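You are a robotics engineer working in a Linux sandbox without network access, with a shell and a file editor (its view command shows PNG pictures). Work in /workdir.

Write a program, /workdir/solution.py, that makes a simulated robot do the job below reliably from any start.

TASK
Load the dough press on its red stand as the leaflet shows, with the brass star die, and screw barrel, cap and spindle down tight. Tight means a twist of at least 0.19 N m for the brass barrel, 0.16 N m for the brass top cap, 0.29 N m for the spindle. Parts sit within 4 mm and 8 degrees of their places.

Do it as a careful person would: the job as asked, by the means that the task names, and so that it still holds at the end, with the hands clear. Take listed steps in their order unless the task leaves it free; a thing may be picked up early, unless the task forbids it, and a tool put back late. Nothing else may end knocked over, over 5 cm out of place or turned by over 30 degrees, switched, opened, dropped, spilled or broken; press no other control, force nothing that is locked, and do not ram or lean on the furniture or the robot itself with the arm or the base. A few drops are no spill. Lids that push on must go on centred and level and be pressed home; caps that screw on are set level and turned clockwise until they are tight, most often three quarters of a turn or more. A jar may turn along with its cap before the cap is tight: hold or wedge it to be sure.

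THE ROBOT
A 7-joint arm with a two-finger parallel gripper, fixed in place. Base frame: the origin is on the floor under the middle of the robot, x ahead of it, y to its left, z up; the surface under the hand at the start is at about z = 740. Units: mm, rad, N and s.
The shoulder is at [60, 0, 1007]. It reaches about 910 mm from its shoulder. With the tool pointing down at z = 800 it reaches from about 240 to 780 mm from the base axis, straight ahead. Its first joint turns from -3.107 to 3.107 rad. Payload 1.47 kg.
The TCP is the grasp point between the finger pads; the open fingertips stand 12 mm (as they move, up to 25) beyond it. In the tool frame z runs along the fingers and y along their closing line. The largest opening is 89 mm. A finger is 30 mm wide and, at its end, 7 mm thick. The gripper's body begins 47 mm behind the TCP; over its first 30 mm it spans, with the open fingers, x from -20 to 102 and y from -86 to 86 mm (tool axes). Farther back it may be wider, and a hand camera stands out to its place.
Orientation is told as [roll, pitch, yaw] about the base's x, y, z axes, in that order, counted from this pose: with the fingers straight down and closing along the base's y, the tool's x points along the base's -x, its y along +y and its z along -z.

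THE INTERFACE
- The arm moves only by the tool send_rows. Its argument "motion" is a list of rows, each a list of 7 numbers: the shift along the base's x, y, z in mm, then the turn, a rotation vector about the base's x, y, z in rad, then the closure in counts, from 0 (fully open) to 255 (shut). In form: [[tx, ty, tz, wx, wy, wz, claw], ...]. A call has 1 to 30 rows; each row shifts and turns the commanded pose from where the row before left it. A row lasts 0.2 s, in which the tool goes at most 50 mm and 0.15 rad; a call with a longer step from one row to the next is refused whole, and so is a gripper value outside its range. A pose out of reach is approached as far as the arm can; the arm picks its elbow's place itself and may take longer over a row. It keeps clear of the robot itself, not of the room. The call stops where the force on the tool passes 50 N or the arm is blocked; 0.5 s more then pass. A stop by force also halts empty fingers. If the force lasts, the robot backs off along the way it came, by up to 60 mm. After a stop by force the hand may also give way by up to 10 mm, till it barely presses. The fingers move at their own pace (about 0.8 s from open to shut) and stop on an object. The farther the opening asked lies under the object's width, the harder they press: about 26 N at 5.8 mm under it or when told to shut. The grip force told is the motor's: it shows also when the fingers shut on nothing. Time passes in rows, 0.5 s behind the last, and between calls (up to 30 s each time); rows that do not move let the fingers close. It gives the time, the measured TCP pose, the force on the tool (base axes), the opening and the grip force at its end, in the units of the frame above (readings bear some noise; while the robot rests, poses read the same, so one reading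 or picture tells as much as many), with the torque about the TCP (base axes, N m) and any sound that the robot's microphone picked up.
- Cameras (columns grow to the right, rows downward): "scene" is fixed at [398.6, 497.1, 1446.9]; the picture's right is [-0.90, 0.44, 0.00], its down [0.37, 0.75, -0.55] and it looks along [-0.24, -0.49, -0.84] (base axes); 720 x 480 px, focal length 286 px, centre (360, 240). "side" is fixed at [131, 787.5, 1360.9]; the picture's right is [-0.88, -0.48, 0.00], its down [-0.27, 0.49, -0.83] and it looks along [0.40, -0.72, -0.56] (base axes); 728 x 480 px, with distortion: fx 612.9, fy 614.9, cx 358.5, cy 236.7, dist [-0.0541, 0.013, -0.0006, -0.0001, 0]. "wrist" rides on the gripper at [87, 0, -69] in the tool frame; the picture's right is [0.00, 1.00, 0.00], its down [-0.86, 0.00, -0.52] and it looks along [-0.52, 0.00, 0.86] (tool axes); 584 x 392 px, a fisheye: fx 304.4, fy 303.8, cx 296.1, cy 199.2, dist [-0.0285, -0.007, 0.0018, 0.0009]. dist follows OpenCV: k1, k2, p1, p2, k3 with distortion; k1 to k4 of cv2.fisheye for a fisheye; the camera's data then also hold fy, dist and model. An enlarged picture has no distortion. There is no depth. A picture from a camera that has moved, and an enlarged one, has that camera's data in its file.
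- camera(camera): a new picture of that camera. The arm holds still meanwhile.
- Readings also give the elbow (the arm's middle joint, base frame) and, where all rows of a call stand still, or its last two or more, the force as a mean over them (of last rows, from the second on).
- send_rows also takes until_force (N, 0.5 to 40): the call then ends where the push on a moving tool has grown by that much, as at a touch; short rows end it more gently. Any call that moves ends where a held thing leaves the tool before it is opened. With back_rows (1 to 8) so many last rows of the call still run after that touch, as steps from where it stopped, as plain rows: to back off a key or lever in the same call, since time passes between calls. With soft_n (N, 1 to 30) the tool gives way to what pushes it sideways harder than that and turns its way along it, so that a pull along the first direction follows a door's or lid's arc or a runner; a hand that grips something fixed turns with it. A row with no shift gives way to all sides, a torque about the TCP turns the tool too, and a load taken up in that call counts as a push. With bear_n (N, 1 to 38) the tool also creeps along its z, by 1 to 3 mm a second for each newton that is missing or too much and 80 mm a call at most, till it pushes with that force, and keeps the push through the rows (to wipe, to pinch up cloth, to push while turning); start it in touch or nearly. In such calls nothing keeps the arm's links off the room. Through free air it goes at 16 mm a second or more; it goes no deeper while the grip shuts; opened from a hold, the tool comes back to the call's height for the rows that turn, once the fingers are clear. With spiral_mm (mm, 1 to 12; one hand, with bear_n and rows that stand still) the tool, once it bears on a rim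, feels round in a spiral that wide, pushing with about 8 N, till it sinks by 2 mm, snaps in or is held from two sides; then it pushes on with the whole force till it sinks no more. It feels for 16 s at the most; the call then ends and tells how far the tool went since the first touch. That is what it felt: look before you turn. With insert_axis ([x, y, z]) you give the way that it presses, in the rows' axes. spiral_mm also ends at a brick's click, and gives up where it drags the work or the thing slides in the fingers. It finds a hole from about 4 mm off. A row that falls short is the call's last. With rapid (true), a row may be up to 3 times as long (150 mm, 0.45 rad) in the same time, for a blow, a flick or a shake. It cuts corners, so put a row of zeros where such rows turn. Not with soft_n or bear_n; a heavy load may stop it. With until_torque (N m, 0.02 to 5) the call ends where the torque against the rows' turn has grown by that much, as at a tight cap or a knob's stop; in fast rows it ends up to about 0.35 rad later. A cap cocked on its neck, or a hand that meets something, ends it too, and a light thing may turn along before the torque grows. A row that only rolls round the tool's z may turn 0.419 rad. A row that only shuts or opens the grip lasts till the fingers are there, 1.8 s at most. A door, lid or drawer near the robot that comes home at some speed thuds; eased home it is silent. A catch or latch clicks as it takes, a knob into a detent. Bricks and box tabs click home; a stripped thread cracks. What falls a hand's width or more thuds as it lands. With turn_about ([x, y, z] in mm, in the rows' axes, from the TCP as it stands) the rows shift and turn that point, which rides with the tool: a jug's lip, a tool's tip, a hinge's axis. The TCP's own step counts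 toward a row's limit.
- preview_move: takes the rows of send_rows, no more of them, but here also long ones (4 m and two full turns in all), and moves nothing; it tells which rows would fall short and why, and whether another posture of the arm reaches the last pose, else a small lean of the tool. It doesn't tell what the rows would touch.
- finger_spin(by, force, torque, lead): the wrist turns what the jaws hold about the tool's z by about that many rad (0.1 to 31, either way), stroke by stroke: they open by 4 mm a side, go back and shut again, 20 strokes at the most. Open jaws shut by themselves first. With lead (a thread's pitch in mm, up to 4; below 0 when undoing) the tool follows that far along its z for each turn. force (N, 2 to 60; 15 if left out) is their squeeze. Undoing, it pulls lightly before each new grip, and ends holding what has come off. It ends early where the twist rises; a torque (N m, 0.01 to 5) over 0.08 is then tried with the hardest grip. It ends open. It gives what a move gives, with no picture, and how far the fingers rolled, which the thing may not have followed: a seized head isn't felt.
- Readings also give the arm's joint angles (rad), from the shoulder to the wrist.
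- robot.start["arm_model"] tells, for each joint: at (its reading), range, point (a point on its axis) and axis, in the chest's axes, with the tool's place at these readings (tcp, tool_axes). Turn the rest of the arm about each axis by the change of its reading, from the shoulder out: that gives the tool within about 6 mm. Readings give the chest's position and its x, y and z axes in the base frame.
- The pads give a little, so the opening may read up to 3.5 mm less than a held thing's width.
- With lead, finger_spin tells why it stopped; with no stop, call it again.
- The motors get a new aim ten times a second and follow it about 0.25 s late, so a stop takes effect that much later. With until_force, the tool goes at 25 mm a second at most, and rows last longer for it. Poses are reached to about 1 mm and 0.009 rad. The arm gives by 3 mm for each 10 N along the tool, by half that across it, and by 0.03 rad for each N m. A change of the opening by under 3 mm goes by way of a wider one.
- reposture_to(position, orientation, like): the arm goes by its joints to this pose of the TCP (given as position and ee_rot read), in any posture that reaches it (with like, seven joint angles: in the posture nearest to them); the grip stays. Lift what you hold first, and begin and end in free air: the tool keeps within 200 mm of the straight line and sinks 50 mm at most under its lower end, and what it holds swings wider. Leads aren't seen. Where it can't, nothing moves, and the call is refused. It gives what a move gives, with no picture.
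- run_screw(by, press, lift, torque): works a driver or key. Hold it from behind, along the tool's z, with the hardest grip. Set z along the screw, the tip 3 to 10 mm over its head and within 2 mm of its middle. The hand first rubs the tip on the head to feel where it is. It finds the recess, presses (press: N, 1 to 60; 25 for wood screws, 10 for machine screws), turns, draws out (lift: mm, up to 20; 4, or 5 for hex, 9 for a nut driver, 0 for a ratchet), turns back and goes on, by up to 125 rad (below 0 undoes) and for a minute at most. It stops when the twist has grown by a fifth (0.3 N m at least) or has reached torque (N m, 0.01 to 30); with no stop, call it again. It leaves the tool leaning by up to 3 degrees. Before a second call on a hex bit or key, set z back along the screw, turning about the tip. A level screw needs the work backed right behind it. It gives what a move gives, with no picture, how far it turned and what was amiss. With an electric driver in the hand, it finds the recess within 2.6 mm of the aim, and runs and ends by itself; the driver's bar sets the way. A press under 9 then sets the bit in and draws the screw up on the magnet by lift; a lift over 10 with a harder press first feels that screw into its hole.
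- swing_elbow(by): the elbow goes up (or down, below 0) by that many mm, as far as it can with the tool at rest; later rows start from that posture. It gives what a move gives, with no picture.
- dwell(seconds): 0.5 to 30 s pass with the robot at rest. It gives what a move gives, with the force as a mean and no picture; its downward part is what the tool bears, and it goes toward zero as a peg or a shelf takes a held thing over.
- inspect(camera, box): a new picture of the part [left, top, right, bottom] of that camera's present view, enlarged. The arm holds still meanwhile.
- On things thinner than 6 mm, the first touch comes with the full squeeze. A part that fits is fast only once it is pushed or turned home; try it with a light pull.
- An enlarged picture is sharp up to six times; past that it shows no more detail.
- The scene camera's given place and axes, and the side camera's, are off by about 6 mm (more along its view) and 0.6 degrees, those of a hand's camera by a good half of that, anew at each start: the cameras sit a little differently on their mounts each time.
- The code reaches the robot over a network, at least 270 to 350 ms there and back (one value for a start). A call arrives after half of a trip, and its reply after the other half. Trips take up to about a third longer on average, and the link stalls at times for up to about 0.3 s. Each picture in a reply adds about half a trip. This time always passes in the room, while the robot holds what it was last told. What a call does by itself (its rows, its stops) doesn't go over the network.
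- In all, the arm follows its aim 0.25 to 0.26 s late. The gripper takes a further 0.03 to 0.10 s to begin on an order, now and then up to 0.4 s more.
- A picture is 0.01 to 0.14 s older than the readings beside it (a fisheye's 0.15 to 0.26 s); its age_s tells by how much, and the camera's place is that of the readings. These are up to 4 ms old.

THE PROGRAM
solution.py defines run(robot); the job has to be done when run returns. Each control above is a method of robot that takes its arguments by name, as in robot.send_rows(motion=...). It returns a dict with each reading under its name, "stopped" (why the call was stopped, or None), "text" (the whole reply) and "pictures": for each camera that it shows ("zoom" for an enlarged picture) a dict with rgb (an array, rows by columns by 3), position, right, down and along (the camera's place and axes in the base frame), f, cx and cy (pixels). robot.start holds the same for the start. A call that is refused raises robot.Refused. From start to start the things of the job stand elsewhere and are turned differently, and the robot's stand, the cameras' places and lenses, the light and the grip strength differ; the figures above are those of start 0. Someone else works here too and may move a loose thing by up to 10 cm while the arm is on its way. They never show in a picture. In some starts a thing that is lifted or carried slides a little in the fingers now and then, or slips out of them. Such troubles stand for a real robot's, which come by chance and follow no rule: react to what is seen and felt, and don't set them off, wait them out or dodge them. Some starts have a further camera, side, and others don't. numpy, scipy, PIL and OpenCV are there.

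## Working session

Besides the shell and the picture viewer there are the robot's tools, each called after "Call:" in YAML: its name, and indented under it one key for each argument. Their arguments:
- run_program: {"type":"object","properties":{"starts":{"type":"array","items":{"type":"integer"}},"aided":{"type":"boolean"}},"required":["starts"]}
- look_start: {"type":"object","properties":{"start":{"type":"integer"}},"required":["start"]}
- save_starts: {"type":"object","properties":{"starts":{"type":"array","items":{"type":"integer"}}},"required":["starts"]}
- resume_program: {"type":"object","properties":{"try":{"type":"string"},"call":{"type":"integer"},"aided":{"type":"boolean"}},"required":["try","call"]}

Start 0 reads:
t: 0.0
position: [431.3, 16.9, 1026.4]
ee_rot: [0.0, 0.0, 0.0]
wrist_force: [-0.5, -0.5, 0.2]
wrist_torque: [0.03, 0.0, 0.01]
opening: 88.7
grip_force: 0.1
joint angles: [1.389, -0.826, -0.967, 2.182, -0.651, 1.524, -2.494]
elbow: [67.0, -199.9, 1225.0]
chest position: [0.2, 0.2, 1007.0]
chest axes: [[1.0, 0.0004, 0.0], [-0.0004, 1.0, 0.0], [0.0, 0.0, 1.0]]
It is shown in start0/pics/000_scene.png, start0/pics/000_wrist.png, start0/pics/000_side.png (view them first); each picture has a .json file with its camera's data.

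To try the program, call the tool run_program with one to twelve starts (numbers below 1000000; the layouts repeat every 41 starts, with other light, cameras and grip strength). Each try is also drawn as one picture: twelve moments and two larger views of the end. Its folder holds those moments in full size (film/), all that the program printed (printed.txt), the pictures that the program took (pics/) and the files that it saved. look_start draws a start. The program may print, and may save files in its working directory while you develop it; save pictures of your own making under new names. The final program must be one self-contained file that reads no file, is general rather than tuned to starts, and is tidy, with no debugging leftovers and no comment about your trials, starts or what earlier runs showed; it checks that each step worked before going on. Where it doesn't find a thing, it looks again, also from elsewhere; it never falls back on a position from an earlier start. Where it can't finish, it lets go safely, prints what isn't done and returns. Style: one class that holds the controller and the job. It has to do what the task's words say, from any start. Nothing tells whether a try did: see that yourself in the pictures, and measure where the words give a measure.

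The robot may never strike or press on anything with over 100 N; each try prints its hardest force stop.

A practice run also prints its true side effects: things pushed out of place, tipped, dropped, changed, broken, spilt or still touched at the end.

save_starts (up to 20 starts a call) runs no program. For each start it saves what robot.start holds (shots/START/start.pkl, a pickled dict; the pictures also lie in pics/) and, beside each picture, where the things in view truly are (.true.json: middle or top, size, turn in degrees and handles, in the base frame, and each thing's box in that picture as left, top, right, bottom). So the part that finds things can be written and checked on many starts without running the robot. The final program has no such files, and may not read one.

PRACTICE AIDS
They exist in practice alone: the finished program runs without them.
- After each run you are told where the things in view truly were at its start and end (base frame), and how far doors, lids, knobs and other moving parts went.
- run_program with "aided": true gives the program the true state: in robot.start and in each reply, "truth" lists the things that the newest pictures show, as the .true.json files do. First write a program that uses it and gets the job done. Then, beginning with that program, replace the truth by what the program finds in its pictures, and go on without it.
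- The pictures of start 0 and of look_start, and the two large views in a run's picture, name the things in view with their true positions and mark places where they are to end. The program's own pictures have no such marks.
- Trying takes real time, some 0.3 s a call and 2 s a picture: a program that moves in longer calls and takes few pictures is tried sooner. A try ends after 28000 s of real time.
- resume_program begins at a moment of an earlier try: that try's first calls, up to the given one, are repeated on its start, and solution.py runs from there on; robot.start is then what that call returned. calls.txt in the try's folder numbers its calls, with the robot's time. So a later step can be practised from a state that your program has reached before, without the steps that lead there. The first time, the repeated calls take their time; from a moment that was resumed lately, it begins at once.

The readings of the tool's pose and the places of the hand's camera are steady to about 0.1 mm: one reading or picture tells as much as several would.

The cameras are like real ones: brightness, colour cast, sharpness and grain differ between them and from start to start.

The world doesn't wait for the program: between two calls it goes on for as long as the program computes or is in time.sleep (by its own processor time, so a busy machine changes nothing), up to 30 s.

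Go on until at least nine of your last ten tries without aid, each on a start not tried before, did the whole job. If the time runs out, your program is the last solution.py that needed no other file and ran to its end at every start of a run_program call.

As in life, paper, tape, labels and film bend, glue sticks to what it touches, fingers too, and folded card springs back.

```bash
cd /workdir; ls -laR . | head -50; cat start0/pics/*.json; nproc; free -g; python3 -V
```

```text
.:
total 16
drwxr-xr-x  4 agent agent 4096 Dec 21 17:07 .
drwxr-xr-x 22 root  root  4096 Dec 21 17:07 ..
drwxr-xr-x  2 agent agent 4096 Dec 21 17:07 pics
drwxr-xr-x  3 agent agent 4096 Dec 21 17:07 start0

./pics:
total 8
drwxr-xr-x 2 agent agent 4096 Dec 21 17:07 .
drwxr-xr-x 4 agent agent 4096 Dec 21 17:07 ..

./start0:
total 12
drwxr-xr-x 3 agent agent 4096 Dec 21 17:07 .
drwxr-xr-x 4 agent agent 4096 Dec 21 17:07 ..
drwxr-xr-x 2 agent agent 4096 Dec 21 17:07 pics

./start0/pics:
total 1252
drwxr-xr-x 2 agent agent   4096 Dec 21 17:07 .
drwxr-xr-x 3 agent agent   4096 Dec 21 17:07 ..
-rw-r--r-- 1 agent agent    193 Jan  1  1970 000_scene.json
-rw-r--r-- 1 agent agent 463214 Jan  1  1970 000_scene.png
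-rw-r--r-- 1 agent agent    275 Jan  1  1970 000_side.json
-rw-r--r-- 1 agent agent 482043 Jan  1  1970 000_side.png
-rw-r--r-- 1 agent agent    268 Jan  1  1970 000_wrist.json
-rw-r--r-- 1 agent agent 308017 Jan  1  1970 000_wrist.png
{"position": [398.6, 497.1, 1446.9], "right": [-0.8968, 0.4425, 0.0], "down": [0.3696, 0.749, -0.55], "along": [-0.2434, -0.4932, -0.8352], "f": 286.3, "cx": 360.0, "cy": 240.0, "age_s": 0.099}{"position": [131.0, 787.5, 1360.9], "right": [-0.8755, -0.4833, 0.0], "down": [-0.2709, 0.4907, -0.8281], "along": [0.4002, -0.725, -0.5605], "f": 612.9, "cx": 358.5, "cy": 236.7, "fy": 614.9, "dist": [-0.0541, 0.013, -0.0006, -0.0001, 0], "model": "radial", "age_s": 0.095}{"position": [344.6, 16.0, 1095.5], "right": [-0.0011, 1.0, -0.0002], "down": [0.8557, 0.001, 0.5175], "along": [0.5175, 0.0005, -0.8557], "f": 304.4, "cx": 296.1, "cy": 199.2, "fy": 303.8, "dist": [-0.0285, -0.007, 0.0018, 0.0009], "model": "fisheye", "age_s": 0.183}2
               total        used        free      shared  buff/cache   available
Mem:               3           0           3           0           0           3
Swap:              0           0           0
Python 3.13.15
```

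View /workdir/start0/pics/000_scene.png

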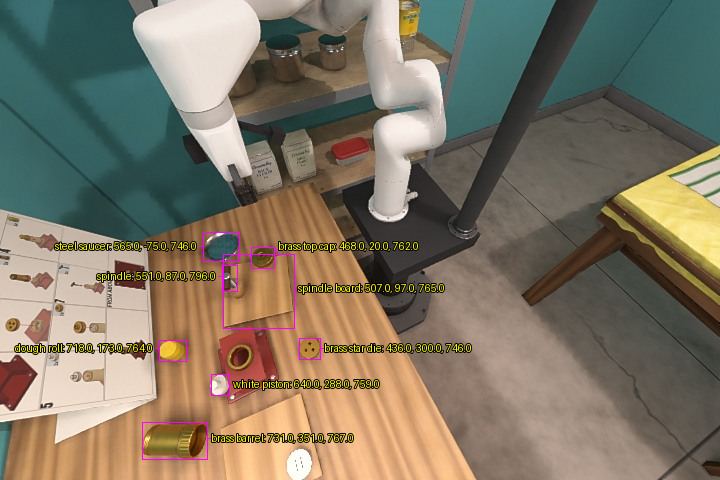

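View /workdir/start0/pics/000_wrist.png

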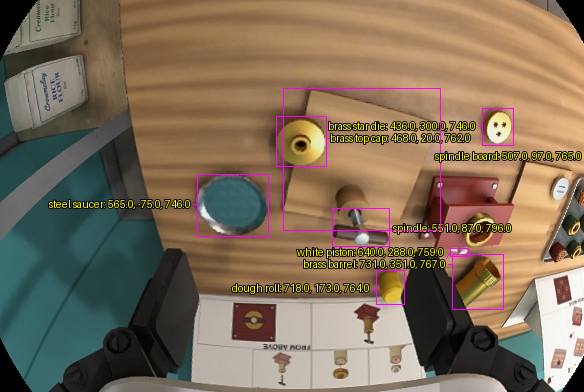

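View /workdir/start0/pics/000_side.png

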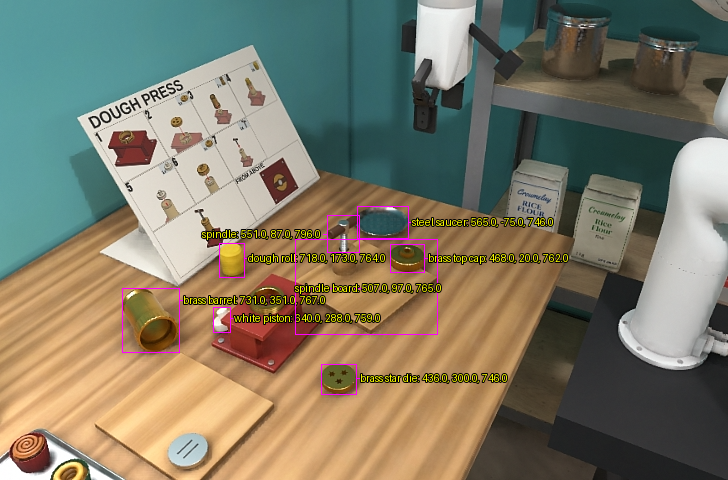

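Call:
save_starts:
  starts: [0,1,2,3,4,5,6,7,8,9,10,11,12,13,14,15,16,17,18,19]

```text
shots/0: start.pkl, pics/000_scene.true.json, pics/000_wrist.true.json, pics/000_side.true.json
shots/1: start.pkl, pics/000_scene.true.json, pics/000_wrist.true.json, pics/000_side.true.json
shots/2: start.pkl, pics/000_scene.true.json, pics/000_wrist.true.json, pics/000_side.true.json
shots/3: start.pkl, pics/000_scene.true.json, pics/000_wrist.true.json, pics/000_side.true.json
shots/4: start.pkl, pics/000_scene.true.json, pics/000_wrist.true.json, pics/000_side.true.json
shots/5: start.pkl, pics/000_scene.true.json, pics/000_wrist.true.json, pics/000_side.true.json
shots/6: start.pkl, pics/000_scene.true.json, pics/000_wrist.true.json, pics/000_side.true.json
shots/7: start.pkl, pics/000_scene.true.json, pics/000_wrist.true.json, pics/000_side.true.json
shots/8: start.pkl, pics/000_scene.true.json, pics/000_wrist.true.json, pics/000_side.true.json
shots/9: start.pkl, pics/000_scene.true.json, pics/000_wrist.true.json, pics/000_side.true.json
shots/10: start.pkl, pics/000_scene.true.json, pics/000_wrist.true.json, pics/000_side.true.json
shots/11: start.pkl, pics/000_scene.true.json, pics/000_wrist.true.json, pics/000_side.true.json
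shots/12: start.pkl, pics/000_scene.true.json, pics/000_wrist.true.json, pics/000_side.true.json
shots/13: start.pkl, pics/000_scene.true.json, pics/000_wrist.true.json, pics/000_side.true.json
shots/14: start.pkl, pics/000_scene.true.json, pics/000_wrist.true.json, pics/000_side.true.json
shots/15: start.pkl, pics/000_scene.true.json, pics/000_wrist.true.json, pics/000_side.true.json
shots/16: start.pkl, pics/000_scene.true.json, pics/000_wrist.true.json, pics/000_side.true.json
shots/17: start.pkl, pics/000_scene.true.json, pics/000_wrist.true.json, pics/000_side.true.json
shots/18: start.pkl, pics/000_scene.true.json, pics/000_wrist.true.json, pics/000_side.true.json
shots/19: start.pkl, pics/000_scene.true.json, pics/000_wrist.true.json, pics/000_side.true.json
```

```bash
cd /workdir; ls -R shots/0; cat shots/0/pics/000_scene.true.json; echo; cat shots/0/pics/000_wrist.true.json; python3 -c "
import pickle
d=pickle.load(open('shots/0/start.pkl','rb'))
for k,v in d.items():
    if k=='pictures':
        for c,p in v.items(): print(c,{a:(b if a!='rgb' else b.shape) for a,b in p.items()})
    else: print(k,v)
"; pip list 2>/dev/null
```

```text
shots/0:
pics
start.pkl

shots/0/pics:
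000_scene.json
000_scene.png
000_scene.true.json
000_side.json
000_side.png
000_side.true.json
000_wrist.json
000_wrist.png
000_wrist.true.json
{"time_s": 0.0, "things": [{"name": "brass star die", "centre": [436.0, 300.0, 746.0], "size": [47.0, 47.0, 12.0], "yaw": 157.0, "tilt": 0, "foot_top_z": [740.0, 752.0], "box": [299, 338, 320, 359]}, {"name": "dough roll", "centre": [718.0, 173.0, 764.0], "size": [38.0, 38.0, 48.0], "yaw": -61.0, "tilt": 0, "foot_top_z": [740.0, 788.0], "box": [159, 340, 186, 361]}, {"name": "white piston", "centre": [640.0, 288.0, 759.0], "size": [41.0, 41.0, 26.0], "yaw": 49.0, "tilt": 21, "foot_top_z": [736.0, 781.0], "box": [211, 374, 229, 395]}, {"name": "brass barrel", "centre": [731.0, 351.0, 767.0], "size": [59.0, 59.0, 94.0], "yaw": -116.0, "tilt": 94, "foot_top_z": [730.0, 805.0], "box": [142, 422, 207, 459]}, {"name": "brass top cap", "centre": [468.0, 20.0, 762.0], "size": [58.0, 58.0, 25.0], "yaw": -176.0, "tilt": 0, "foot_top_z": [750.0, 775.0], "box": [251, 247, 274, 268]}, {"name": "spindle", "centre": [551.0, 87.0, 796.0], "size": [64.0, 18.0, 92.0], "yaw": -102.0, "tilt": 0, "foot_top_z": [750.0, 842.0], "box": [222, 265, 237, 291]}, {"name": "spindle board", "centre": [507.0, 97.0, 765.0], "size": [170.0, 170.0, 50.0], "yaw": -102.0, "tilt": 0, "foot_top_z": [740.0, 790.0], "box": [223, 254, 294, 328]}, {"name": "steel saucer", "centre": [565.0, -75.0, 746.0], "size": [100.0, 98.0, 13.0], "yaw": 90.0, "tilt": 0, "foot_top_z": [740.0, 753.0], "box": [203, 232, 239, 261]}]}
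{"time_s": 0.0, "things": [{"name": "brass star die", "centre": [436.0, 300.0, 746.0], "size": [47.0, 47.0, 12.0], "yaw": 157.0, "tilt": 0, "foot_top_z": [740.0, 752.0], "box": [482, 108, 513, 145]}, {"name": "dough roll", "centre": [718.0, 173.0, 764.0], "size": [38.0, 38.0, 48.0], "yaw": -61.0, "tilt": 0, "foot_top_z": [740.0, 788.0], "box": [376, 270, 404, 304]}, {"name": "white piston", "centre": [640.0, 288.0, 759.0], "size": [41.0, 41.0, 26.0], "yaw": 49.0, "tilt": 21, "foot_top_z": [736.0, 781.0], "box": [450, 248, 468, 256]}, {"name": "brass barrel", "centre": [731.0, 351.0, 767.0], "size": [59.0, 59.0, 94.0], "yaw": -116.0, "tilt": 94, "foot_top_z": [730.0, 805.0], "box": [452, 254, 503, 309]}, {"name": "brass top cap", "centre": [468.0, 20.0, 762.0], "size": [58.0, 58.0, 25.0], "yaw": -176.0, "tilt": 0, "foot_top_z": [750.0, 775.0], "box": [276, 116, 326, 166]}, {"name": "spindle", "centre": [551.0, 87.0, 796.0], "size": [64.0, 18.0, 92.0], "yaw": -102.0, "tilt": 0, "foot_top_z": [750.0, 842.0], "box": [332, 208, 389, 246]}, {"name": "spindle board", "centre": [507.0, 97.0, 765.0], "size": [170.0, 170.0, 50.0], "yaw": -102.0, "tilt": 0, "foot_top_z": [740.0, 790.0], "box": [283, 88, 440, 230]}, {"name": "steel saucer", "centre": [565.0, -75.0, 746.0], "size": [100.0, 98.0, 13.0], "yaw": 90.0, "tilt": 0, "foot_top_z": [740.0, 753.0], "box": [197, 174, 268, 236]}]}stopped None
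text t: 0.0
position: [431.3, 16.9, 1026.4]
ee_rot: [0.0, 0.0, 0.0]
wrist_force: [-0.5, -0.5, 0.2]
wrist_torque: [0.03, 0.0, 0.01]
opening: 88.7
grip_force: 0.1
joint angles: [1.389, -0.826, -0.967, 2.182, -0.651, 1.524, -2.494]
elbow: [67.0, -199.9, 1225.0]
chest position: [0.2, 0.2, 1007.0]
chest axes: [[1.0, 0.0004, 0.0], [-0.0004, 1.0, 0.0], [0.0, 0.0, 1.0]]
t 0.0
position [431.3, 16.9, 1026.4]
ee_rot [0.0, 0.0, 0.0]
wrist_force [-0.5, -0.5, 0.2]
wrist_torque [0.03, 0.0, 0.01]
opening 88.7
grip_force 0.1
joint angles [1.389, -0.826, -0.967, 2.182, -0.651, 1.524, -2.494]
elbow [67.0, -199.9, 1225.0]
chest position [0.2, 0.2, 1007.0]
chest axes [[1.0, 0.0004, 0.0], [-0.0004, 1.0, 0.0], [0.0, 0.0, 1.0]]
scene {'position': array([ 398.6,  497.1, 1446.9]), 'right': array([-0.8968,  0.4425,  0.    ]), 'down': array([ 0.3696,  0.749 , -0.55  ]), 'along': array([-0.2434, -0.4932, -0.8352]), 'f': 286.3, 'cx': 360.0, 'cy': 240.0, 'age_s': 0.099, 'rgb': (480, 720, 3)}
wrist {'position': array([ 344.6,   16. , 1095.5]), 'right': array([-1.1e-03,  1.0e+00, -2.0e-04]), 'down': array([0.8557, 0.001 , 0.5175]), 'along': array([ 5.175e-01,  5.000e-04, -8.557e-01]), 'f': 304.4, 'cx': 296.1, 'cy': 199.2, 'fy': 303.8, 'dist': array([-0.0285, -0.007 ,  0.0018,  0.0009]), 'model': 'fisheye', 'age_s': 0.183, 'rgb': (392, 584, 3)}
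side {'position': array([ 131. ,  787.5, 1360.9]), 'right': array([-0.8755, -0.4833,  0.    ]), 'down': array([-0.2709,  0.4907, -0.8281]), 'along': array([ 0.4002, -0.725 , -0.5605]), 'f': 612.9, 'cx': 358.5, 'cy': 236.7, 'fy': 614.9, 'dist': array([-0.0541,  0.013 , -0.0006, -0.0001,  0.    ]), 'model': 'radial', 'age_s': 0.095, 'rgb': (480, 728, 3)}
arm_model {'at': [1.38893, -0.82624, -0.96691, 2.18096, -0.65136, 1.52455, -2.49442], 'range': [[-3.05433, 3.05433], [-2.02458, 2.05949], [-3.05433, 3.05433], [-0.05236, 3.15905], [-3.05433, 3.05433], [-1.65806, 3.10669], [-3.05433, 3.05433]], 'point': [[60.0, 0.0, 0.0], [60.0, 0.0, 0.0], [21.0, -211.9, 198.6], [67.2, -199.8, 220.5], [370.7, -29.2, 266.3], [370.7, -29.2, 266.3], [431.3, 16.6, 169.3]], 'axis': [[0.0, 0.0, 1.0], [-0.9835, 0.1808, 0.0], [-0.1329, -0.7232, 0.6777], [-0.4576, 0.6513, 0.6053], [0.7967, 0.6026, -0.0462], [-0.6033, 0.7975, -0.0004], [0.0004, -0.0003, -1.0]], 'slides': [False, False, False, False, False, False, False], 'tcp': [431.4, 16.6, 19.5], 'tool_axes': [[-1.0, -0.0004, -0.0004], [-0.0004, 1.0, -0.0003], [0.0004, -0.0003, -1.0]]}
```

```bash
cd /workdir; python3 -c "
import pickle,json,glob
for s in range(20):
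    d=pickle.load(open(f'shots/{s}/start.pkl','rb'))
    print('==',s,d['position'],d['ee_rot'],d['joint angles'],d['chest position'],d['chest axes'][0],[k for k in d if k in('scene','side','wrist')], d['scene']['position'], d['scene']['f'],d['scene']['rgb'].shape,d['wrist']['f'],d['wrist']['rgb'].shape)
    seen={}
    for f in glob.glob(f'shots/{s}/pics/*.true.json'):
        for t in json.load(open(f))['things']: seen[t['name']]=t
    for n,t in sorted(seen.items()): print('   ',n,t['centre'],t['size'],t['yaw'],t['tilt'],t['foot_top_z'])
"; python3 -c "import cv2,scipy,numpy,PIL;print(cv2.__version__,scipy.__version__,numpy.__version__)"; python3 -c "import matplotlib"; python3 -c "import torch"; python3 -c "import sklearn"; which gcc g++ cc
```

```text
4.12.0 1.16.1 2.3.5Traceback (most recent call last):
  File "<string>", line 5, in <module>
    print('==',s,d['position'],d['ee_rot'],d['joint angles'],d['chest position'],d['chest axes'][0],[k for k in d if k in('scene','side','wrist')], d['scene']['position'], d['scene']['f'],d['scene']['rgb'].shape,d['wrist']['f'],d['wrist']['rgb'].shape)
                                                                                                                                                    ~^^^^^^^^^
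KeyError: 'scene'
Traceback (most recent call last):
  File "<string>", line 1, in <module>
    import matplotlib
ModuleNotFoundError: No module named 'matplotlib'
Traceback (most recent call last):
  File "<string>", line 1, in <module>
    import torch
ModuleNotFoundError: No module named 'torch'
Traceback (most recent call last):
  File "<string>", line 1, in <module>
    import sklearn
ModuleNotFoundError: No module named 'sklearn'
which: no gcc in (/usr/local/sbin:/usr/local/bin:/usr/sbin:/usr/bin:/sbin:/bin)
which: no g++ in (/usr/local/sbin:/usr/local/bin:/usr/sbin:/usr/bin:/sbin:/bin)
which: no cc in (/usr/local/sbin:/usr/local/bin:/usr/sbin:/usr/bin:/sbin:/bin)
```

```bash
cd /workdir; cat > lst.py <<'E'
import pickle,json,glob,sys
for s in range(int(sys.argv[1]),int(sys.argv[2])):
    d=pickle.load(open(f'shots/{s}/start.pkl','rb')); P=d['pictures']
    print('==',s,d['position'],d['ee_rot'],d['joint angles'],d['chest position'],list(P), P['scene']['position'], P['scene']['f'],P['scene']['rgb'].shape,P['wrist']['f'],P['wrist']['rgb'].shape)
    seen={}
    for f in glob.glob(f'shots/{s}/pics/*.true.json'):
        for t in json.load(open(f))['things']: seen[t['name']]=t
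    for n,t in sorted(seen.items()): print('   ',n,[int(v) for v in t['centre']],[int(v) for v in t['size']],t['yaw'],t['tilt'],t['foot_top_z'])
E
python3 lst.py 0 20
```

```text
== 0 [431.3, 16.9, 1026.4] [0.0, 0.0, 0.0] [1.389, -0.826, -0.967, 2.182, -0.651, 1.524, -2.494] [0.2, 0.2, 1007.0] ['scene', 'wrist', 'side'] [ 398.6  497.1 1446.9] 286.3 (480, 720, 3) 304.4 (392, 584, 3)
    brass barrel [731, 351, 767] [59, 59, 94] -116.0 94 [730.0, 805.0]
    brass star die [436, 300, 746] [47, 47, 12] 157.0 0 [740.0, 752.0]
    brass top cap [468, 20, 762] [58, 58, 25] -176.0 0 [750.0, 775.0]
    dough roll [718, 173, 764] [38, 38, 48] -61.0 0 [740.0, 788.0]
    spindle [551, 87, 796] [64, 18, 92] -102.0 0 [750.0, 842.0]
    spindle board [507, 97, 765] [170, 170, 50] -102.0 0 [740.0, 790.0]
    steel saucer [565, -75, 746] [100, 98, 13] 90.0 0 [740.0, 753.0]
    white piston [640, 288, 759] [41, 41, 26] 49.0 21 [736.0, 781.0]
== 1 [467.8, 14.1, 1019.3] [0.0, 0.0, 0.0] [1.475, -0.731, -1.098, 2.093, -0.642, 1.463, -2.555] [-0.0, 0.0, 1006.9] ['scene', 'wrist', 'side'] [  54.5  497.3 1289.2] 344.2 (480, 720, 3) 304.4 (392, 584, 3)
    brass barrel [364, -34, 787] [59, 59, 94] 75.0 0 [740.0, 834.0]
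    brass star die [430, 121, 746] [47, 47, 12] -96.0 0 [740.0, 752.0]
    brass top cap [549, -380, 760] [58, 58, 25] 103.0 15 [739.0, 780.0]
    cup of fried coils [636, 340, 760] [42, 41, 32] 106.0 0 [744.0, 775.0]
    cup of fried rings [563, 340, 760] [42, 41, 32] -35.0 0 [744.0, 776.0]
    die board [545, 185, 745] [150, 170, 10] -90.0 0 [740.0, 750.0]
    dough roll [416, -276, 764] [38, 38, 48] 174.0 0 [740.0, 788.0]
    orange laddu [490, 340, 763] [42, 41, 38] -176.0 0 [744.0, 781.0]
    press leaflet [842, -80, 873] [420, 193, 265] -95.0 0 [740.0, 1005.0]
    spindle [638, -134, 796] [64, 18, 92] -79.0 0 [750.0, 842.0]
    spindle board [594, -142, 765] [170, 170, 50] -79.0 0 [740.0, 790.0]
    steel ribbon die [495, 227, 755] [47, 47, 10] -90.0 0 [750.0, 760.0]
    steel saucer [529, -318, 746] [100, 98, 13] 91.0 0 [740.0, 753.0]
    white piston [660, 43, 753] [41, 41, 26] 157.0 0 [740.0, 766.0]
== 2 [458.2, 274.1, 1007.9] [0.0, 0.0, 0.0] [0.538, 0.023, 0.066, 1.897, -0.002, 1.223, -2.538] [-0.1, -0.1, 1007.0] ['scene', 'wrist', 'side'] [ 221.2 -495.5 1288.2] 295.7 (480, 720, 3) 304.4 (392, 584, 3)
    brass barrel [867, -129, 792] [59, 59, 94] -161.0 13 [738.0, 847.0]
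    brass star die [656, 13, 746] [47, 47, 12] 22.0 0 [740.0, 752.0]
    brass top cap [546, -91, 752] [58, 58, 25] -113.0 0 [740.0, 765.0]
    dough roll [360, -264, 764] [38, 38, 48] 154.0 0 [740.0, 788.0]
    spindle [581, -372, 796] [64, 18, 92] -128.0 0 [750.0, 842.0]
    white piston [745, -210, 753] [41, 41, 26] -55.0 0 [740.0, 766.0]
== 3 [344.2, 160.6, 1090.8] [0.0, 0.0, 0.0] [1.105, -0.576, -0.422, 2.155, -0.225, 1.522, -2.386] [0.0, 0.2, 1007.0] ['scene', 'wrist', 'side'] [  51.7  494.8 1289.6] 278.6 (480, 720, 3) 304.4 (392, 584, 3)
    brass barrel [457, 117, 787] [59, 59, 94] -69.0 0 [740.0, 834.0]
    brass star die [451, 17, 746] [47, 47, 12] -151.0 0 [740.0, 752.0]
    brass top cap [759, -174, 752] [58, 58, 25] -27.0 0 [740.0, 765.0]
    dough roll [476, -180, 764] [38, 38, 48] 84.0 0 [740.0, 788.0]
    spindle [690, -55, 796] [64, 18, 92] -90.0 0 [750.0, 842.0]
    white piston [782, 110, 753] [41, 41, 26] 7.0 0 [740.0, 766.0]
== 4 [411.9, -182.8, 1037.6] [0.0, 0.0, 0.0] [-0.737, -0.286, 0.225, 2.124, 0.066, 1.297, 2.604] [0.0, 0.0, 1007.0] ['scene', 'wrist', 'side'] [ 400.8  645.8 1447.8] 371.0 (480, 720, 3) 304.4 (392, 584, 3)
    brass barrel [493, 223, 797] [59, 59, 94] 102.0 0 [750.0, 844.0]
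    brass star die [666, 157, 746] [47, 47, 12] 31.0 0 [740.0, 752.0]
    brass top cap [536, -128, 762] [58, 58, 25] 178.0 0 [750.0, 775.0]
    dough roll [375, -117, 764] [38, 38, 48] 94.0 0 [740.0, 788.0]
    spindle [590, -55, 796] [64, 18, 92] -90.0 0 [750.0, 842.0]
    spindle board [545, -55, 765] [170, 170, 50] -90.0 0 [740.0, 790.0]
    steel saucer [612, -241, 746] [100, 98, 13] 68.0 0 [740.0, 753.0]
    white piston [678, -241, 759] [41, 41, 26] -25.0 22 [737.0, 781.0]
== 5 [528.8, -73.1, 1014.9] [0.0, 0.0, 0.0] [-1.963, -0.853, 1.319, 1.85, 0.819, 1.569, 2.374] [-0.1, 0.0, 1007.0] ['scene', 'wrist', 'side'] [  51.7  496.  1287.8] 326.1 (480, 720, 3) 304.4 (392, 584, 3)
    brass barrel [367, 305, 787] [59, 59, 94] 67.0 0 [740.0, 834.0]
    brass star die [410, 157, 746] [47, 47, 12] -172.0 0 [740.0, 752.0]
    brass top cap [568, -106, 759] [58, 58, 25] -13.0 14 [737.0, 781.0]
    dough roll [676, 63, 764] [38, 38, 48] 58.0 0 [740.0, 788.0]
    press leaflet [847, 128, 873] [420, 193, 265] -84.0 0 [740.0, 1005.0]
    spindle [592, 50, 796] [64, 18, 92] -92.0 0 [750.0, 842.0]
    spindle board [547, 51, 765] [170, 170, 50] -92.0 0 [740.0, 790.0]
    steel saucer [619, -158, 746] [100, 98, 13] 58.0 0 [740.0, 753.0]
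    white piston [336, 100, 753] [41, 41, 26] -164.0 0 [740.0, 766.0]
== 6 [425.3, 322.8, 1022.0] [0.0, 0.0, 0.0] [0.689, 0.031, 0.033, 1.847, -0.002, 1.265, -2.417] [0.2, 0.1, 1007.0] ['scene', 'wrist', 'side'] [  51.9  495.7 1288.3] 299.1 (480, 720, 3) 304.4 (392, 584, 3)
    brass barrel [437, 236, 787] [59, 59, 94] 131.0 0 [740.0, 834.0]
    brass star die [476, 423, 756] [47, 47, 12] 83.0 0 [750.0, 762.0]
    brass top cap [492, -52, 763] [58, 58, 25] 70.0 1 [750.0, 776.0]
    cup of fried coils [636, 540, 760] [42, 41, 32] 106.0 0 [744.0, 775.0]
    cup of fried rings [636, 613, 760] [42, 41, 32] 59.0 0 [744.0, 776.0]
    die board [459, 393, 745] [150, 170, 10] -101.0 0 [740.0, 750.0]
    dough roll [397, -68, 764] [38, 38, 48] 15.0 0 [740.0, 788.0]
    orange laddu [490, 613, 763] [42, 41, 38] 137.0 0 [744.0, 781.0]
    spindle [590, 45, 796] [64, 18, 92] -90.0 0 [750.0, 842.0]
    spindle board [545, 45, 765] [170, 170, 50] -90.0 0 [740.0, 790.0]
    square steel tray [563, 613, 746] [215, 215, 12] -90.0 0 [740.0, 752.0]
    steel ribbon die [418, 444, 755] [47, 47, 10] -101.0 0 [750.0, 760.0]
    white piston [682, 48, 753] [41, 41, 26] 101.0 0 [740.0, 766.0]
== 7 [212.8, 361.5, 1097.1] [0.0, 0.0, 0.0] [1.182, -0.286, -0.009, 1.962, -0.003, 1.466, -1.969] [-0.2, 0.1, 1007.0] ['scene', 'wrist', 'side'] [ 399.4  646.  1287.5] 269.3 (480, 720, 3) 304.4 (392, 584, 3)
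    brass barrel [653, 469, 793] [59, 59, 94] 83.0 14 [739.0, 846.0]
    brass star die [588, 280, 752] [47, 47, 12] -92.0 24 [737.0, 767.0]
    brass top cap [397, -20, 752] [58, 58, 25] 63.0 0 [740.0, 765.0]
    dough roll [650, -12, 764] [38, 38, 48] -40.0 0 [740.0, 788.0]
    spindle [595, 144, 796] [64, 18, 92] -92.0 0 [750.0, 842.0]
    white piston [381, 151, 753] [41, 41, 26] -134.0 0 [740.0, 766.0]
== 8 [327.6, 420.9, 1023.6] [0.0, 0.0, 0.0] [0.995, 0.068, 0.009, 1.798, 0.0, 1.276, -2.136] [-0.1, -0.1, 1007.0] ['scene', 'wrist', 'side'] [  54.6  498.8 1288.4] 302.3 (480, 720, 3) 304.4 (392, 584, 3)
    brass barrel [589, 522, 797] [59, 59, 94] 111.0 0 [750.0, 844.0]
    brass star die [416, 322, 746] [47, 47, 12] 160.0 0 [740.0, 752.0]
    brass top cap [487, -40, 760] [58, 58, 25] 144.0 7 [743.0, 777.0]
    cup of fried rings [563, 640, 760] [42, 41, 32] -35.0 0 [744.0, 776.0]
    die board [514, 489, 745] [150, 170, 10] -101.0 0 [740.0, 750.0]
    dough roll [320, 244, 764] [38, 38, 48] -109.0 0 [740.0, 788.0]
    orange laddu [490, 713, 763] [42, 41, 38] 137.0 0 [744.0, 781.0]
    spindle [619, 141, 796] [64, 18, 92] -92.0 0 [750.0, 842.0]
    steel ribbon die [473, 540, 755] [47, 47, 10] -101.0 0 [750.0, 760.0]
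    white piston [666, 63, 760] [41, 41, 26] 49.0 25 [736.0, 784.0]
== 9 [423.0, 291.9, 1092.2] [0.0, 0.0, 0.0] [0.675, -0.04, 0.002, 1.73, 0.0, 1.454, -2.464] [-0.0, 0.1, 1007.1] ['scene', 'wrist', 'side'] [ 403.6  646.2 1289.1] 268.1 (480, 720, 3) 304.4 (392, 584, 3)
    brass barrel [696, 487, 787] [59, 59, 94] 22.0 0 [740.0, 834.0]
    brass star die [648, 368, 746] [47, 47, 12] -3.0 0 [740.0, 752.0]
    brass top cap [298, 107, 752] [58, 58, 25] 18.0 0 [740.0, 765.0]
    die board [545, 485, 745] [150, 170, 10] -90.0 0 [740.0, 750.0]
    dough roll [679, 24, 764] [38, 38, 48] -4.0 0 [740.0, 788.0]
    spindle [597, 137, 796] [64, 18, 92] -93.0 0 [750.0, 842.0]
    spindle board [552, 140, 765] [170, 170, 50] -93.0 0 [740.0, 790.0]
    steel ribbon die [495, 527, 755] [47, 47, 10] -90.0 0 [750.0, 760.0]
    white piston [685, 291, 753] [41, 41, 26] 143.0 0 [740.0, 766.0]
== 10 [411.4, 256.5, 1100.7] [0.0, 0.0, 0.0] [0.632, -0.141, -0.002, 1.813, 0.0, 1.471, -2.512] [0.1, 0.0, 1006.9] ['scene', 'wrist', 'side'] [  52.9  646.3 1448.4] 318.1 (480, 720, 3) 304.4 (392, 584, 3)
    brass barrel [700, 417, 787] [59, 59, 94] -103.0 0 [740.0, 834.0]
    brass star die [595, 305, 751] [47, 47, 12] 137.0 20 [734.0, 768.0]
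    brass top cap [655, 206, 752] [58, 58, 25] -133.0 0 [740.0, 765.0]
    die board [542, 391, 745] [150, 170, 10] -86.0 0 [740.0, 750.0]
    dough roll [615, -98, 764] [38, 38, 48] -85.0 0 [740.0, 788.0]
    spindle [582, 52, 796] [64, 18, 92] -90.0 0 [750.0, 842.0]
    spindle board [537, 52, 765] [170, 170, 50] -90.0 0 [740.0, 790.0]
    steel ribbon die [489, 429, 755] [47, 47, 10] -86.0 0 [750.0, 760.0]
    white piston [522, 50, 763] [41, 41, 26] 53.0 0 [750.0, 776.0]
== 11 [223.2, 400.3, 1108.7] [0.0, 0.0, 0.0] [1.183, -0.148, 0.0, 1.796, 0.0, 1.494, -1.958] [-0.0, -0.1, 1007.0] ['scene', 'wrist', 'side'] [ 398.7  499.3 1446.2] 325.4 (480, 720, 3) 304.4 (392, 584, 3)
    brass barrel [552, 506, 797] [59, 59, 94] -176.0 0 [750.0, 844.0]
    brass star die [424, 318, 746] [47, 47, 12] -171.0 0 [740.0, 752.0]
    brass top cap [717, 191, 752] [58, 58, 25] -94.0 0 [740.0, 765.0]
    dough roll [468, -57, 764] [38, 38, 48] -46.0 0 [740.0, 788.0]
    spindle [599, 102, 796] [64, 18, 92] -96.0 0 [750.0, 842.0]
    steel ribbon die [484, 492, 755] [47, 47, 10] -86.0 0 [750.0, 760.0]
    white piston [652, 268, 753] [41, 41, 26] 15.0 0 [740.0, 766.0]
== 12 [452.7, 96.2, 1051.9] [0.0, 0.0, 0.0] [0.956, -0.321, -0.614, 2.058, -0.187, 1.353, -2.735] [-0.1, -0.1, 1007.1] ['scene', 'wrist', 'side'] [ 222.6  497.2 1447.3] 327.4 (480, 720, 3) 304.4 (392, 584, 3)
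    brass barrel [723, 348, 787] [59, 59, 94] -110.0 0 [740.0, 834.0]
    brass star die [471, 419, 751] [47, 47, 12] -46.0 19 [735.0, 767.0]
    brass top cap [657, 220, 757] [58, 58, 25] 53.0 9 [738.0, 775.0]
    dough roll [400, -108, 764] [38, 38, 48] -60.0 0 [740.0, 788.0]
    press leaflet [838, 74, 873] [420, 193, 265] -97.0 0 [740.0, 1005.0]
    spindle [640, 95, 796] [64, 18, 92] -90.0 0 [750.0, 842.0]
    spindle board [595, 95, 765] [170, 170, 50] -90.0 0 [740.0, 790.0]
    steel saucer [565, -75, 746] [100, 98, 13] 90.0 0 [740.0, 753.0]
    white piston [417, 1, 753] [41, 41, 26] 85.0 0 [740.0, 766.0]
== 13 [332.8, 134.1, 1076.8] [0.0, 0.0, 0.002] [1.094, -0.679, -0.438, 2.25, -0.269, 1.525, -2.384] [-0.0, -0.0, 1006.9] ['scene', 'wrist', 'side'] [ 400.9  496.7 1287.1] 252.4 (480, 720, 3) 304.4 (392, 584, 3)
    brass barrel [616, 570, 792] [59, 59, 94] 173.0 11 [738.0, 846.0]
    brass star die [587, 477, 756] [47, 47, 12] -56.0 0 [750.0, 762.0]
    brass top cap [600, 348, 757] [58, 58, 25] 136.0 10 [738.0, 777.0]
    dough roll [306, 16, 764] [38, 38, 48] -13.0 0 [740.0, 788.0]
    spindle [504, 138, 796] [64, 18, 92] -115.0 0 [750.0, 842.0]
    spindle board [463, 157, 765] [170, 170, 50] -115.0 0 [740.0, 790.0]
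    steel saucer [515, -25, 746] [100, 98, 13] 90.0 0 [740.0, 753.0]
    white piston [600, -96, 753] [41, 41, 26] -15.0 0 [740.0, 766.0]
== 14 [311.3, 368.2, 1083.4] [0.0, 0.0, 0.0] [0.953, -0.112, 0.017, 1.829, 0.002, 1.422, -2.173] [0.1, 0.0, 1007.0] ['scene', 'wrist', 'side'] [ 399.3  496.1 1284.6] 303.5 (480, 720, 3) 304.4 (392, 584, 3)
    brass barrel [401, 366, 787] [59, 59, 94] 162.0 0 [740.0, 834.0]
    brass star die [608, 371, 753] [47, 47, 12] -150.0 30 [732.0, 775.0]
    brass top cap [347, 221, 752] [58, 58, 25] 143.0 0 [740.0, 765.0]
    dough roll [479, -142, 764] [38, 38, 48] 169.0 0 [740.0, 788.0]
    spindle [652, 101, 796] [64, 18, 92] -91.0 0 [750.0, 842.0]
    white piston [475, 198, 753] [41, 41, 26] 79.0 0 [740.0, 766.0]
== 15 [387.9, -56.6, 1097.1] [0.0, 0.0, 0.0] [1.155, -0.892, -0.784, 2.077, -0.593, 1.751, -2.665] [0.1, -0.1, 1007.1] ['scene', 'wrist', 'side'] [  54.2  499.1 1447.8] 346.4 (480, 720, 3) 304.4 (392, 584, 3)
    brass barrel [558, 492, 797] [59, 59, 94] 66.0 0 [750.0, 844.0]
    brass star die [414, 162, 746] [47, 47, 12] 26.0 0 [740.0, 752.0]
    brass top cap [435, 40, 752] [58, 58, 25] -42.0 0 [740.0, 765.0]
    dough roll [610, -140, 764] [38, 38, 48] -140.0 0 [740.0, 788.0]
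    rice flour tin lid [300, -490, 1064] [122, 122, 15] 90.0 0 [1057.0, 1072.0]
    spindle [627, 89, 796] [64, 18, 92] -89.0 0 [750.0, 842.0]
    spindle board [582, 88, 765] [170, 170, 50] -89.0 0 [740.0, 790.0]
    steel saucer [515, -75, 746] [100, 98, 13] 90.0 0 [740.0, 753.0]
    white piston [697, 266, 753] [41, 41, 26] 118.0 0 [740.0, 766.0]
== 16 [370.0, 302.3, 1105.5] [0.0, 0.0, 0.002] [0.763, -0.147, 0.009, 1.803, 0.002, 1.485, -2.372] [-0.0, -0.1, 1006.9] ['scene', 'wrist', 'side'] [ 224.5  648.5 1288.4] 289.5 (480, 720, 3) 304.4 (392, 584, 3)
    brass barrel [433, 458, 787] [59, 59, 94] -114.0 0 [740.0, 834.0]
    brass star die [428, 309, 746] [47, 47, 12] -101.0 0 [740.0, 752.0]
    brass top cap [449, 84, 752] [58, 58, 25] 162.0 0 [740.0, 765.0]
    dough roll [460, -113, 764] [38, 38, 48] 18.0 0 [740.0, 788.0]
    spindle [640, 145, 796] [64, 18, 92] -90.0 0 [750.0, 842.0]
    white piston [568, 62, 763] [41, 41, 26] 159.0 0 [750.0, 776.0]
== 17 [362.6, 146.9, 1098.9] [0.0, 0.0, 0.0] [1.529, -0.716, -0.709, 2.084, -0.442, 1.634, -2.217] [0.0, 0.1, 1007.1] ['scene', 'wrist', 'side'] [ 221.5  495.8 1288. ] 251.6 (480, 720, 3) 304.4 (392, 584, 3)
    brass barrel [521, 460, 797] [59, 59, 94] -163.0 0 [750.0, 844.0]
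    brass star die [655, 315, 746] [47, 47, 12] 74.0 0 [740.0, 752.0]
    brass top cap [445, 368, 757] [58, 58, 25] -162.0 9 [739.0, 775.0]
    dough roll [607, 8, 764] [38, 38, 48] -180.0 0 [740.0, 788.0]
    spindle [590, 145, 796] [64, 18, 92] -90.0 0 [750.0, 842.0]
    spindle board [545, 145, 765] [170, 170, 50] -90.0 0 [740.0, 790.0]
    steel saucer [515, -25, 746] [100, 98, 13] 90.0 0 [740.0, 753.0]
    white piston [669, 165, 753] [41, 41, 26] 87.0 0 [740.0, 766.0]
== 18 [356.9, -156.1, 1110.1] [0.0, 0.0, 0.0] [-0.618, -0.473, 0.098, 2.077, 0.045, 1.536, 2.609] [-0.0, -0.0, 1006.9] ['scene', 'wrist', 'side'] [ 400.2  496.  1447.5] 363.5 (480, 720, 3) 304.4 (392, 584, 3)
    brass barrel [639, 312, 792] [59, 59, 94] -16.0 13 [738.0, 847.0]
    brass star die [715, 135, 746] [47, 47, 12] 28.0 0 [740.0, 752.0]
    brass top cap [440, -79, 752] [58, 58, 25] -116.0 0 [740.0, 765.0]
    dough roll [666, 47, 764] [38, 38, 48] 73.0 0 [740.0, 788.0]
    spindle [640, -105, 796] [64, 18, 92] -90.0 0 [750.0, 842.0]
    spindle board [595, -105, 765] [170, 170, 50] -90.0 0 [740.0, 790.0]
    steel saucer [565, -275, 746] [100, 98, 13] 90.0 0 [740.0, 753.0]
    white piston [662, -222, 753] [41, 41, 26] 154.0 0 [740.0, 766.0]
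== 19 [35.8, -363.3, 1079.9] [0.0, 0.0, 0.0] [-1.641, -0.387, 0.003, 2.1, 0.002, 1.429, 1.504] [-0.1, 0.0, 1007.0] ['scene', 'wrist', 'side'] [ 398.9 -498.7 1446.2] 276.6 (480, 720, 3) 304.4 (392, 584, 3)
    brass barrel [299, -371, 787] [59, 59, 94] 178.0 0 [740.0, 834.0]
    brass star die [534, -489, 753] [47, 47, 12] -151.0 27 [734.0, 771.0]
    brass top cap [424, -569, 757] [58, 58, 25] -174.0 10 [738.0, 776.0]
    dough roll [211, -435, 764] [38, 38, 48] 148.0 0 [740.0, 788.0]
    spindle [341, -716, 796] [64, 18, 92] -133.0 0 [750.0, 842.0]
    white piston [228, -684, 763] [41, 41, 26] 99.0 0 [750.0, 776.0]
```

Call:
save_starts:
  starts: [20,21,22,23,24,25,26,27,28,29,30]

```text
shots/20: start.pkl, pics/000_scene.true.json, pics/000_wrist.true.json, pics/000_side.true.json
shots/21: start.pkl, pics/000_scene.true.json, pics/000_wrist.true.json, pics/000_side.true.json
shots/22: start.pkl, pics/000_scene.true.json, pics/000_wrist.true.json, pics/000_side.true.json
shots/23: start.pkl, pics/000_scene.true.json, pics/000_wrist.true.json, pics/000_side.true.json
shots/24: start.pkl, pics/000_scene.true.json, pics/000_wrist.true.json, pics/000_side.true.json
shots/25: start.pkl, pics/000_scene.true.json, pics/000_wrist.true.json, pics/000_side.true.json
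shots/26: start.pkl, pics/000_scene.true.json, pics/000_wrist.true.json, pics/000_side.true.json
shots/27: start.pkl, pics/000_scene.true.json, pics/000_wrist.true.json, pics/000_side.true.json
shots/28: start.pkl, pics/000_scene.true.json, pics/000_wrist.true.json, pics/000_side.true.json
shots/29: start.pkl, pics/000_scene.true.json, pics/000_wrist.true.json, pics/000_side.true.json
shots/30: start.pkl, pics/000_scene.true.json, pics/000_wrist.true.json, pics/000_side.true.json
```

```bash
cd /workdir; mkdir -p v; cat > mont.py <<'E'
import pickle,cv2,numpy as np,sys
def mont(ims,cols,w=None):
    h=max(i.shape[0] for i in ims); W=max(i.shape[1] for i in ims)
    rows=(len(ims)+cols-1)//cols
    M=np.zeros((rows*h,cols*W,3),np.uint8)
    for k,i in enumerate(ims):
        M[k//cols*h:k//cols*h+i.shape[0],k%cols*W:k%cols*W+i.shape[1]]=i
    return M
if __name__=='__main__':
    cam=sys.argv[1]; ims=[]
    for s in sys.argv[2:]:
        d=pickle.load(open(f'shots/{s}/start.pkl','rb'))
        if cam not in d['pictures']: continue
        im=d['pictures'][cam]['rgb'][:,:,::-1].copy(); cv2.putText(im,s,(5,25),0,0.9,(0,255,255),2); ims.append(im)
    cv2.imwrite('v/m.png',mont(ims,2 if len(ims)<=4 else 3))
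E
python3 mont.py side 1 2 3 4 5 6; cp v/m.png v/m1.png; python3 mont.py scene 1 2 3 4 5 6; cp v/m.png v/m2.png
```

```text
(no output)
```

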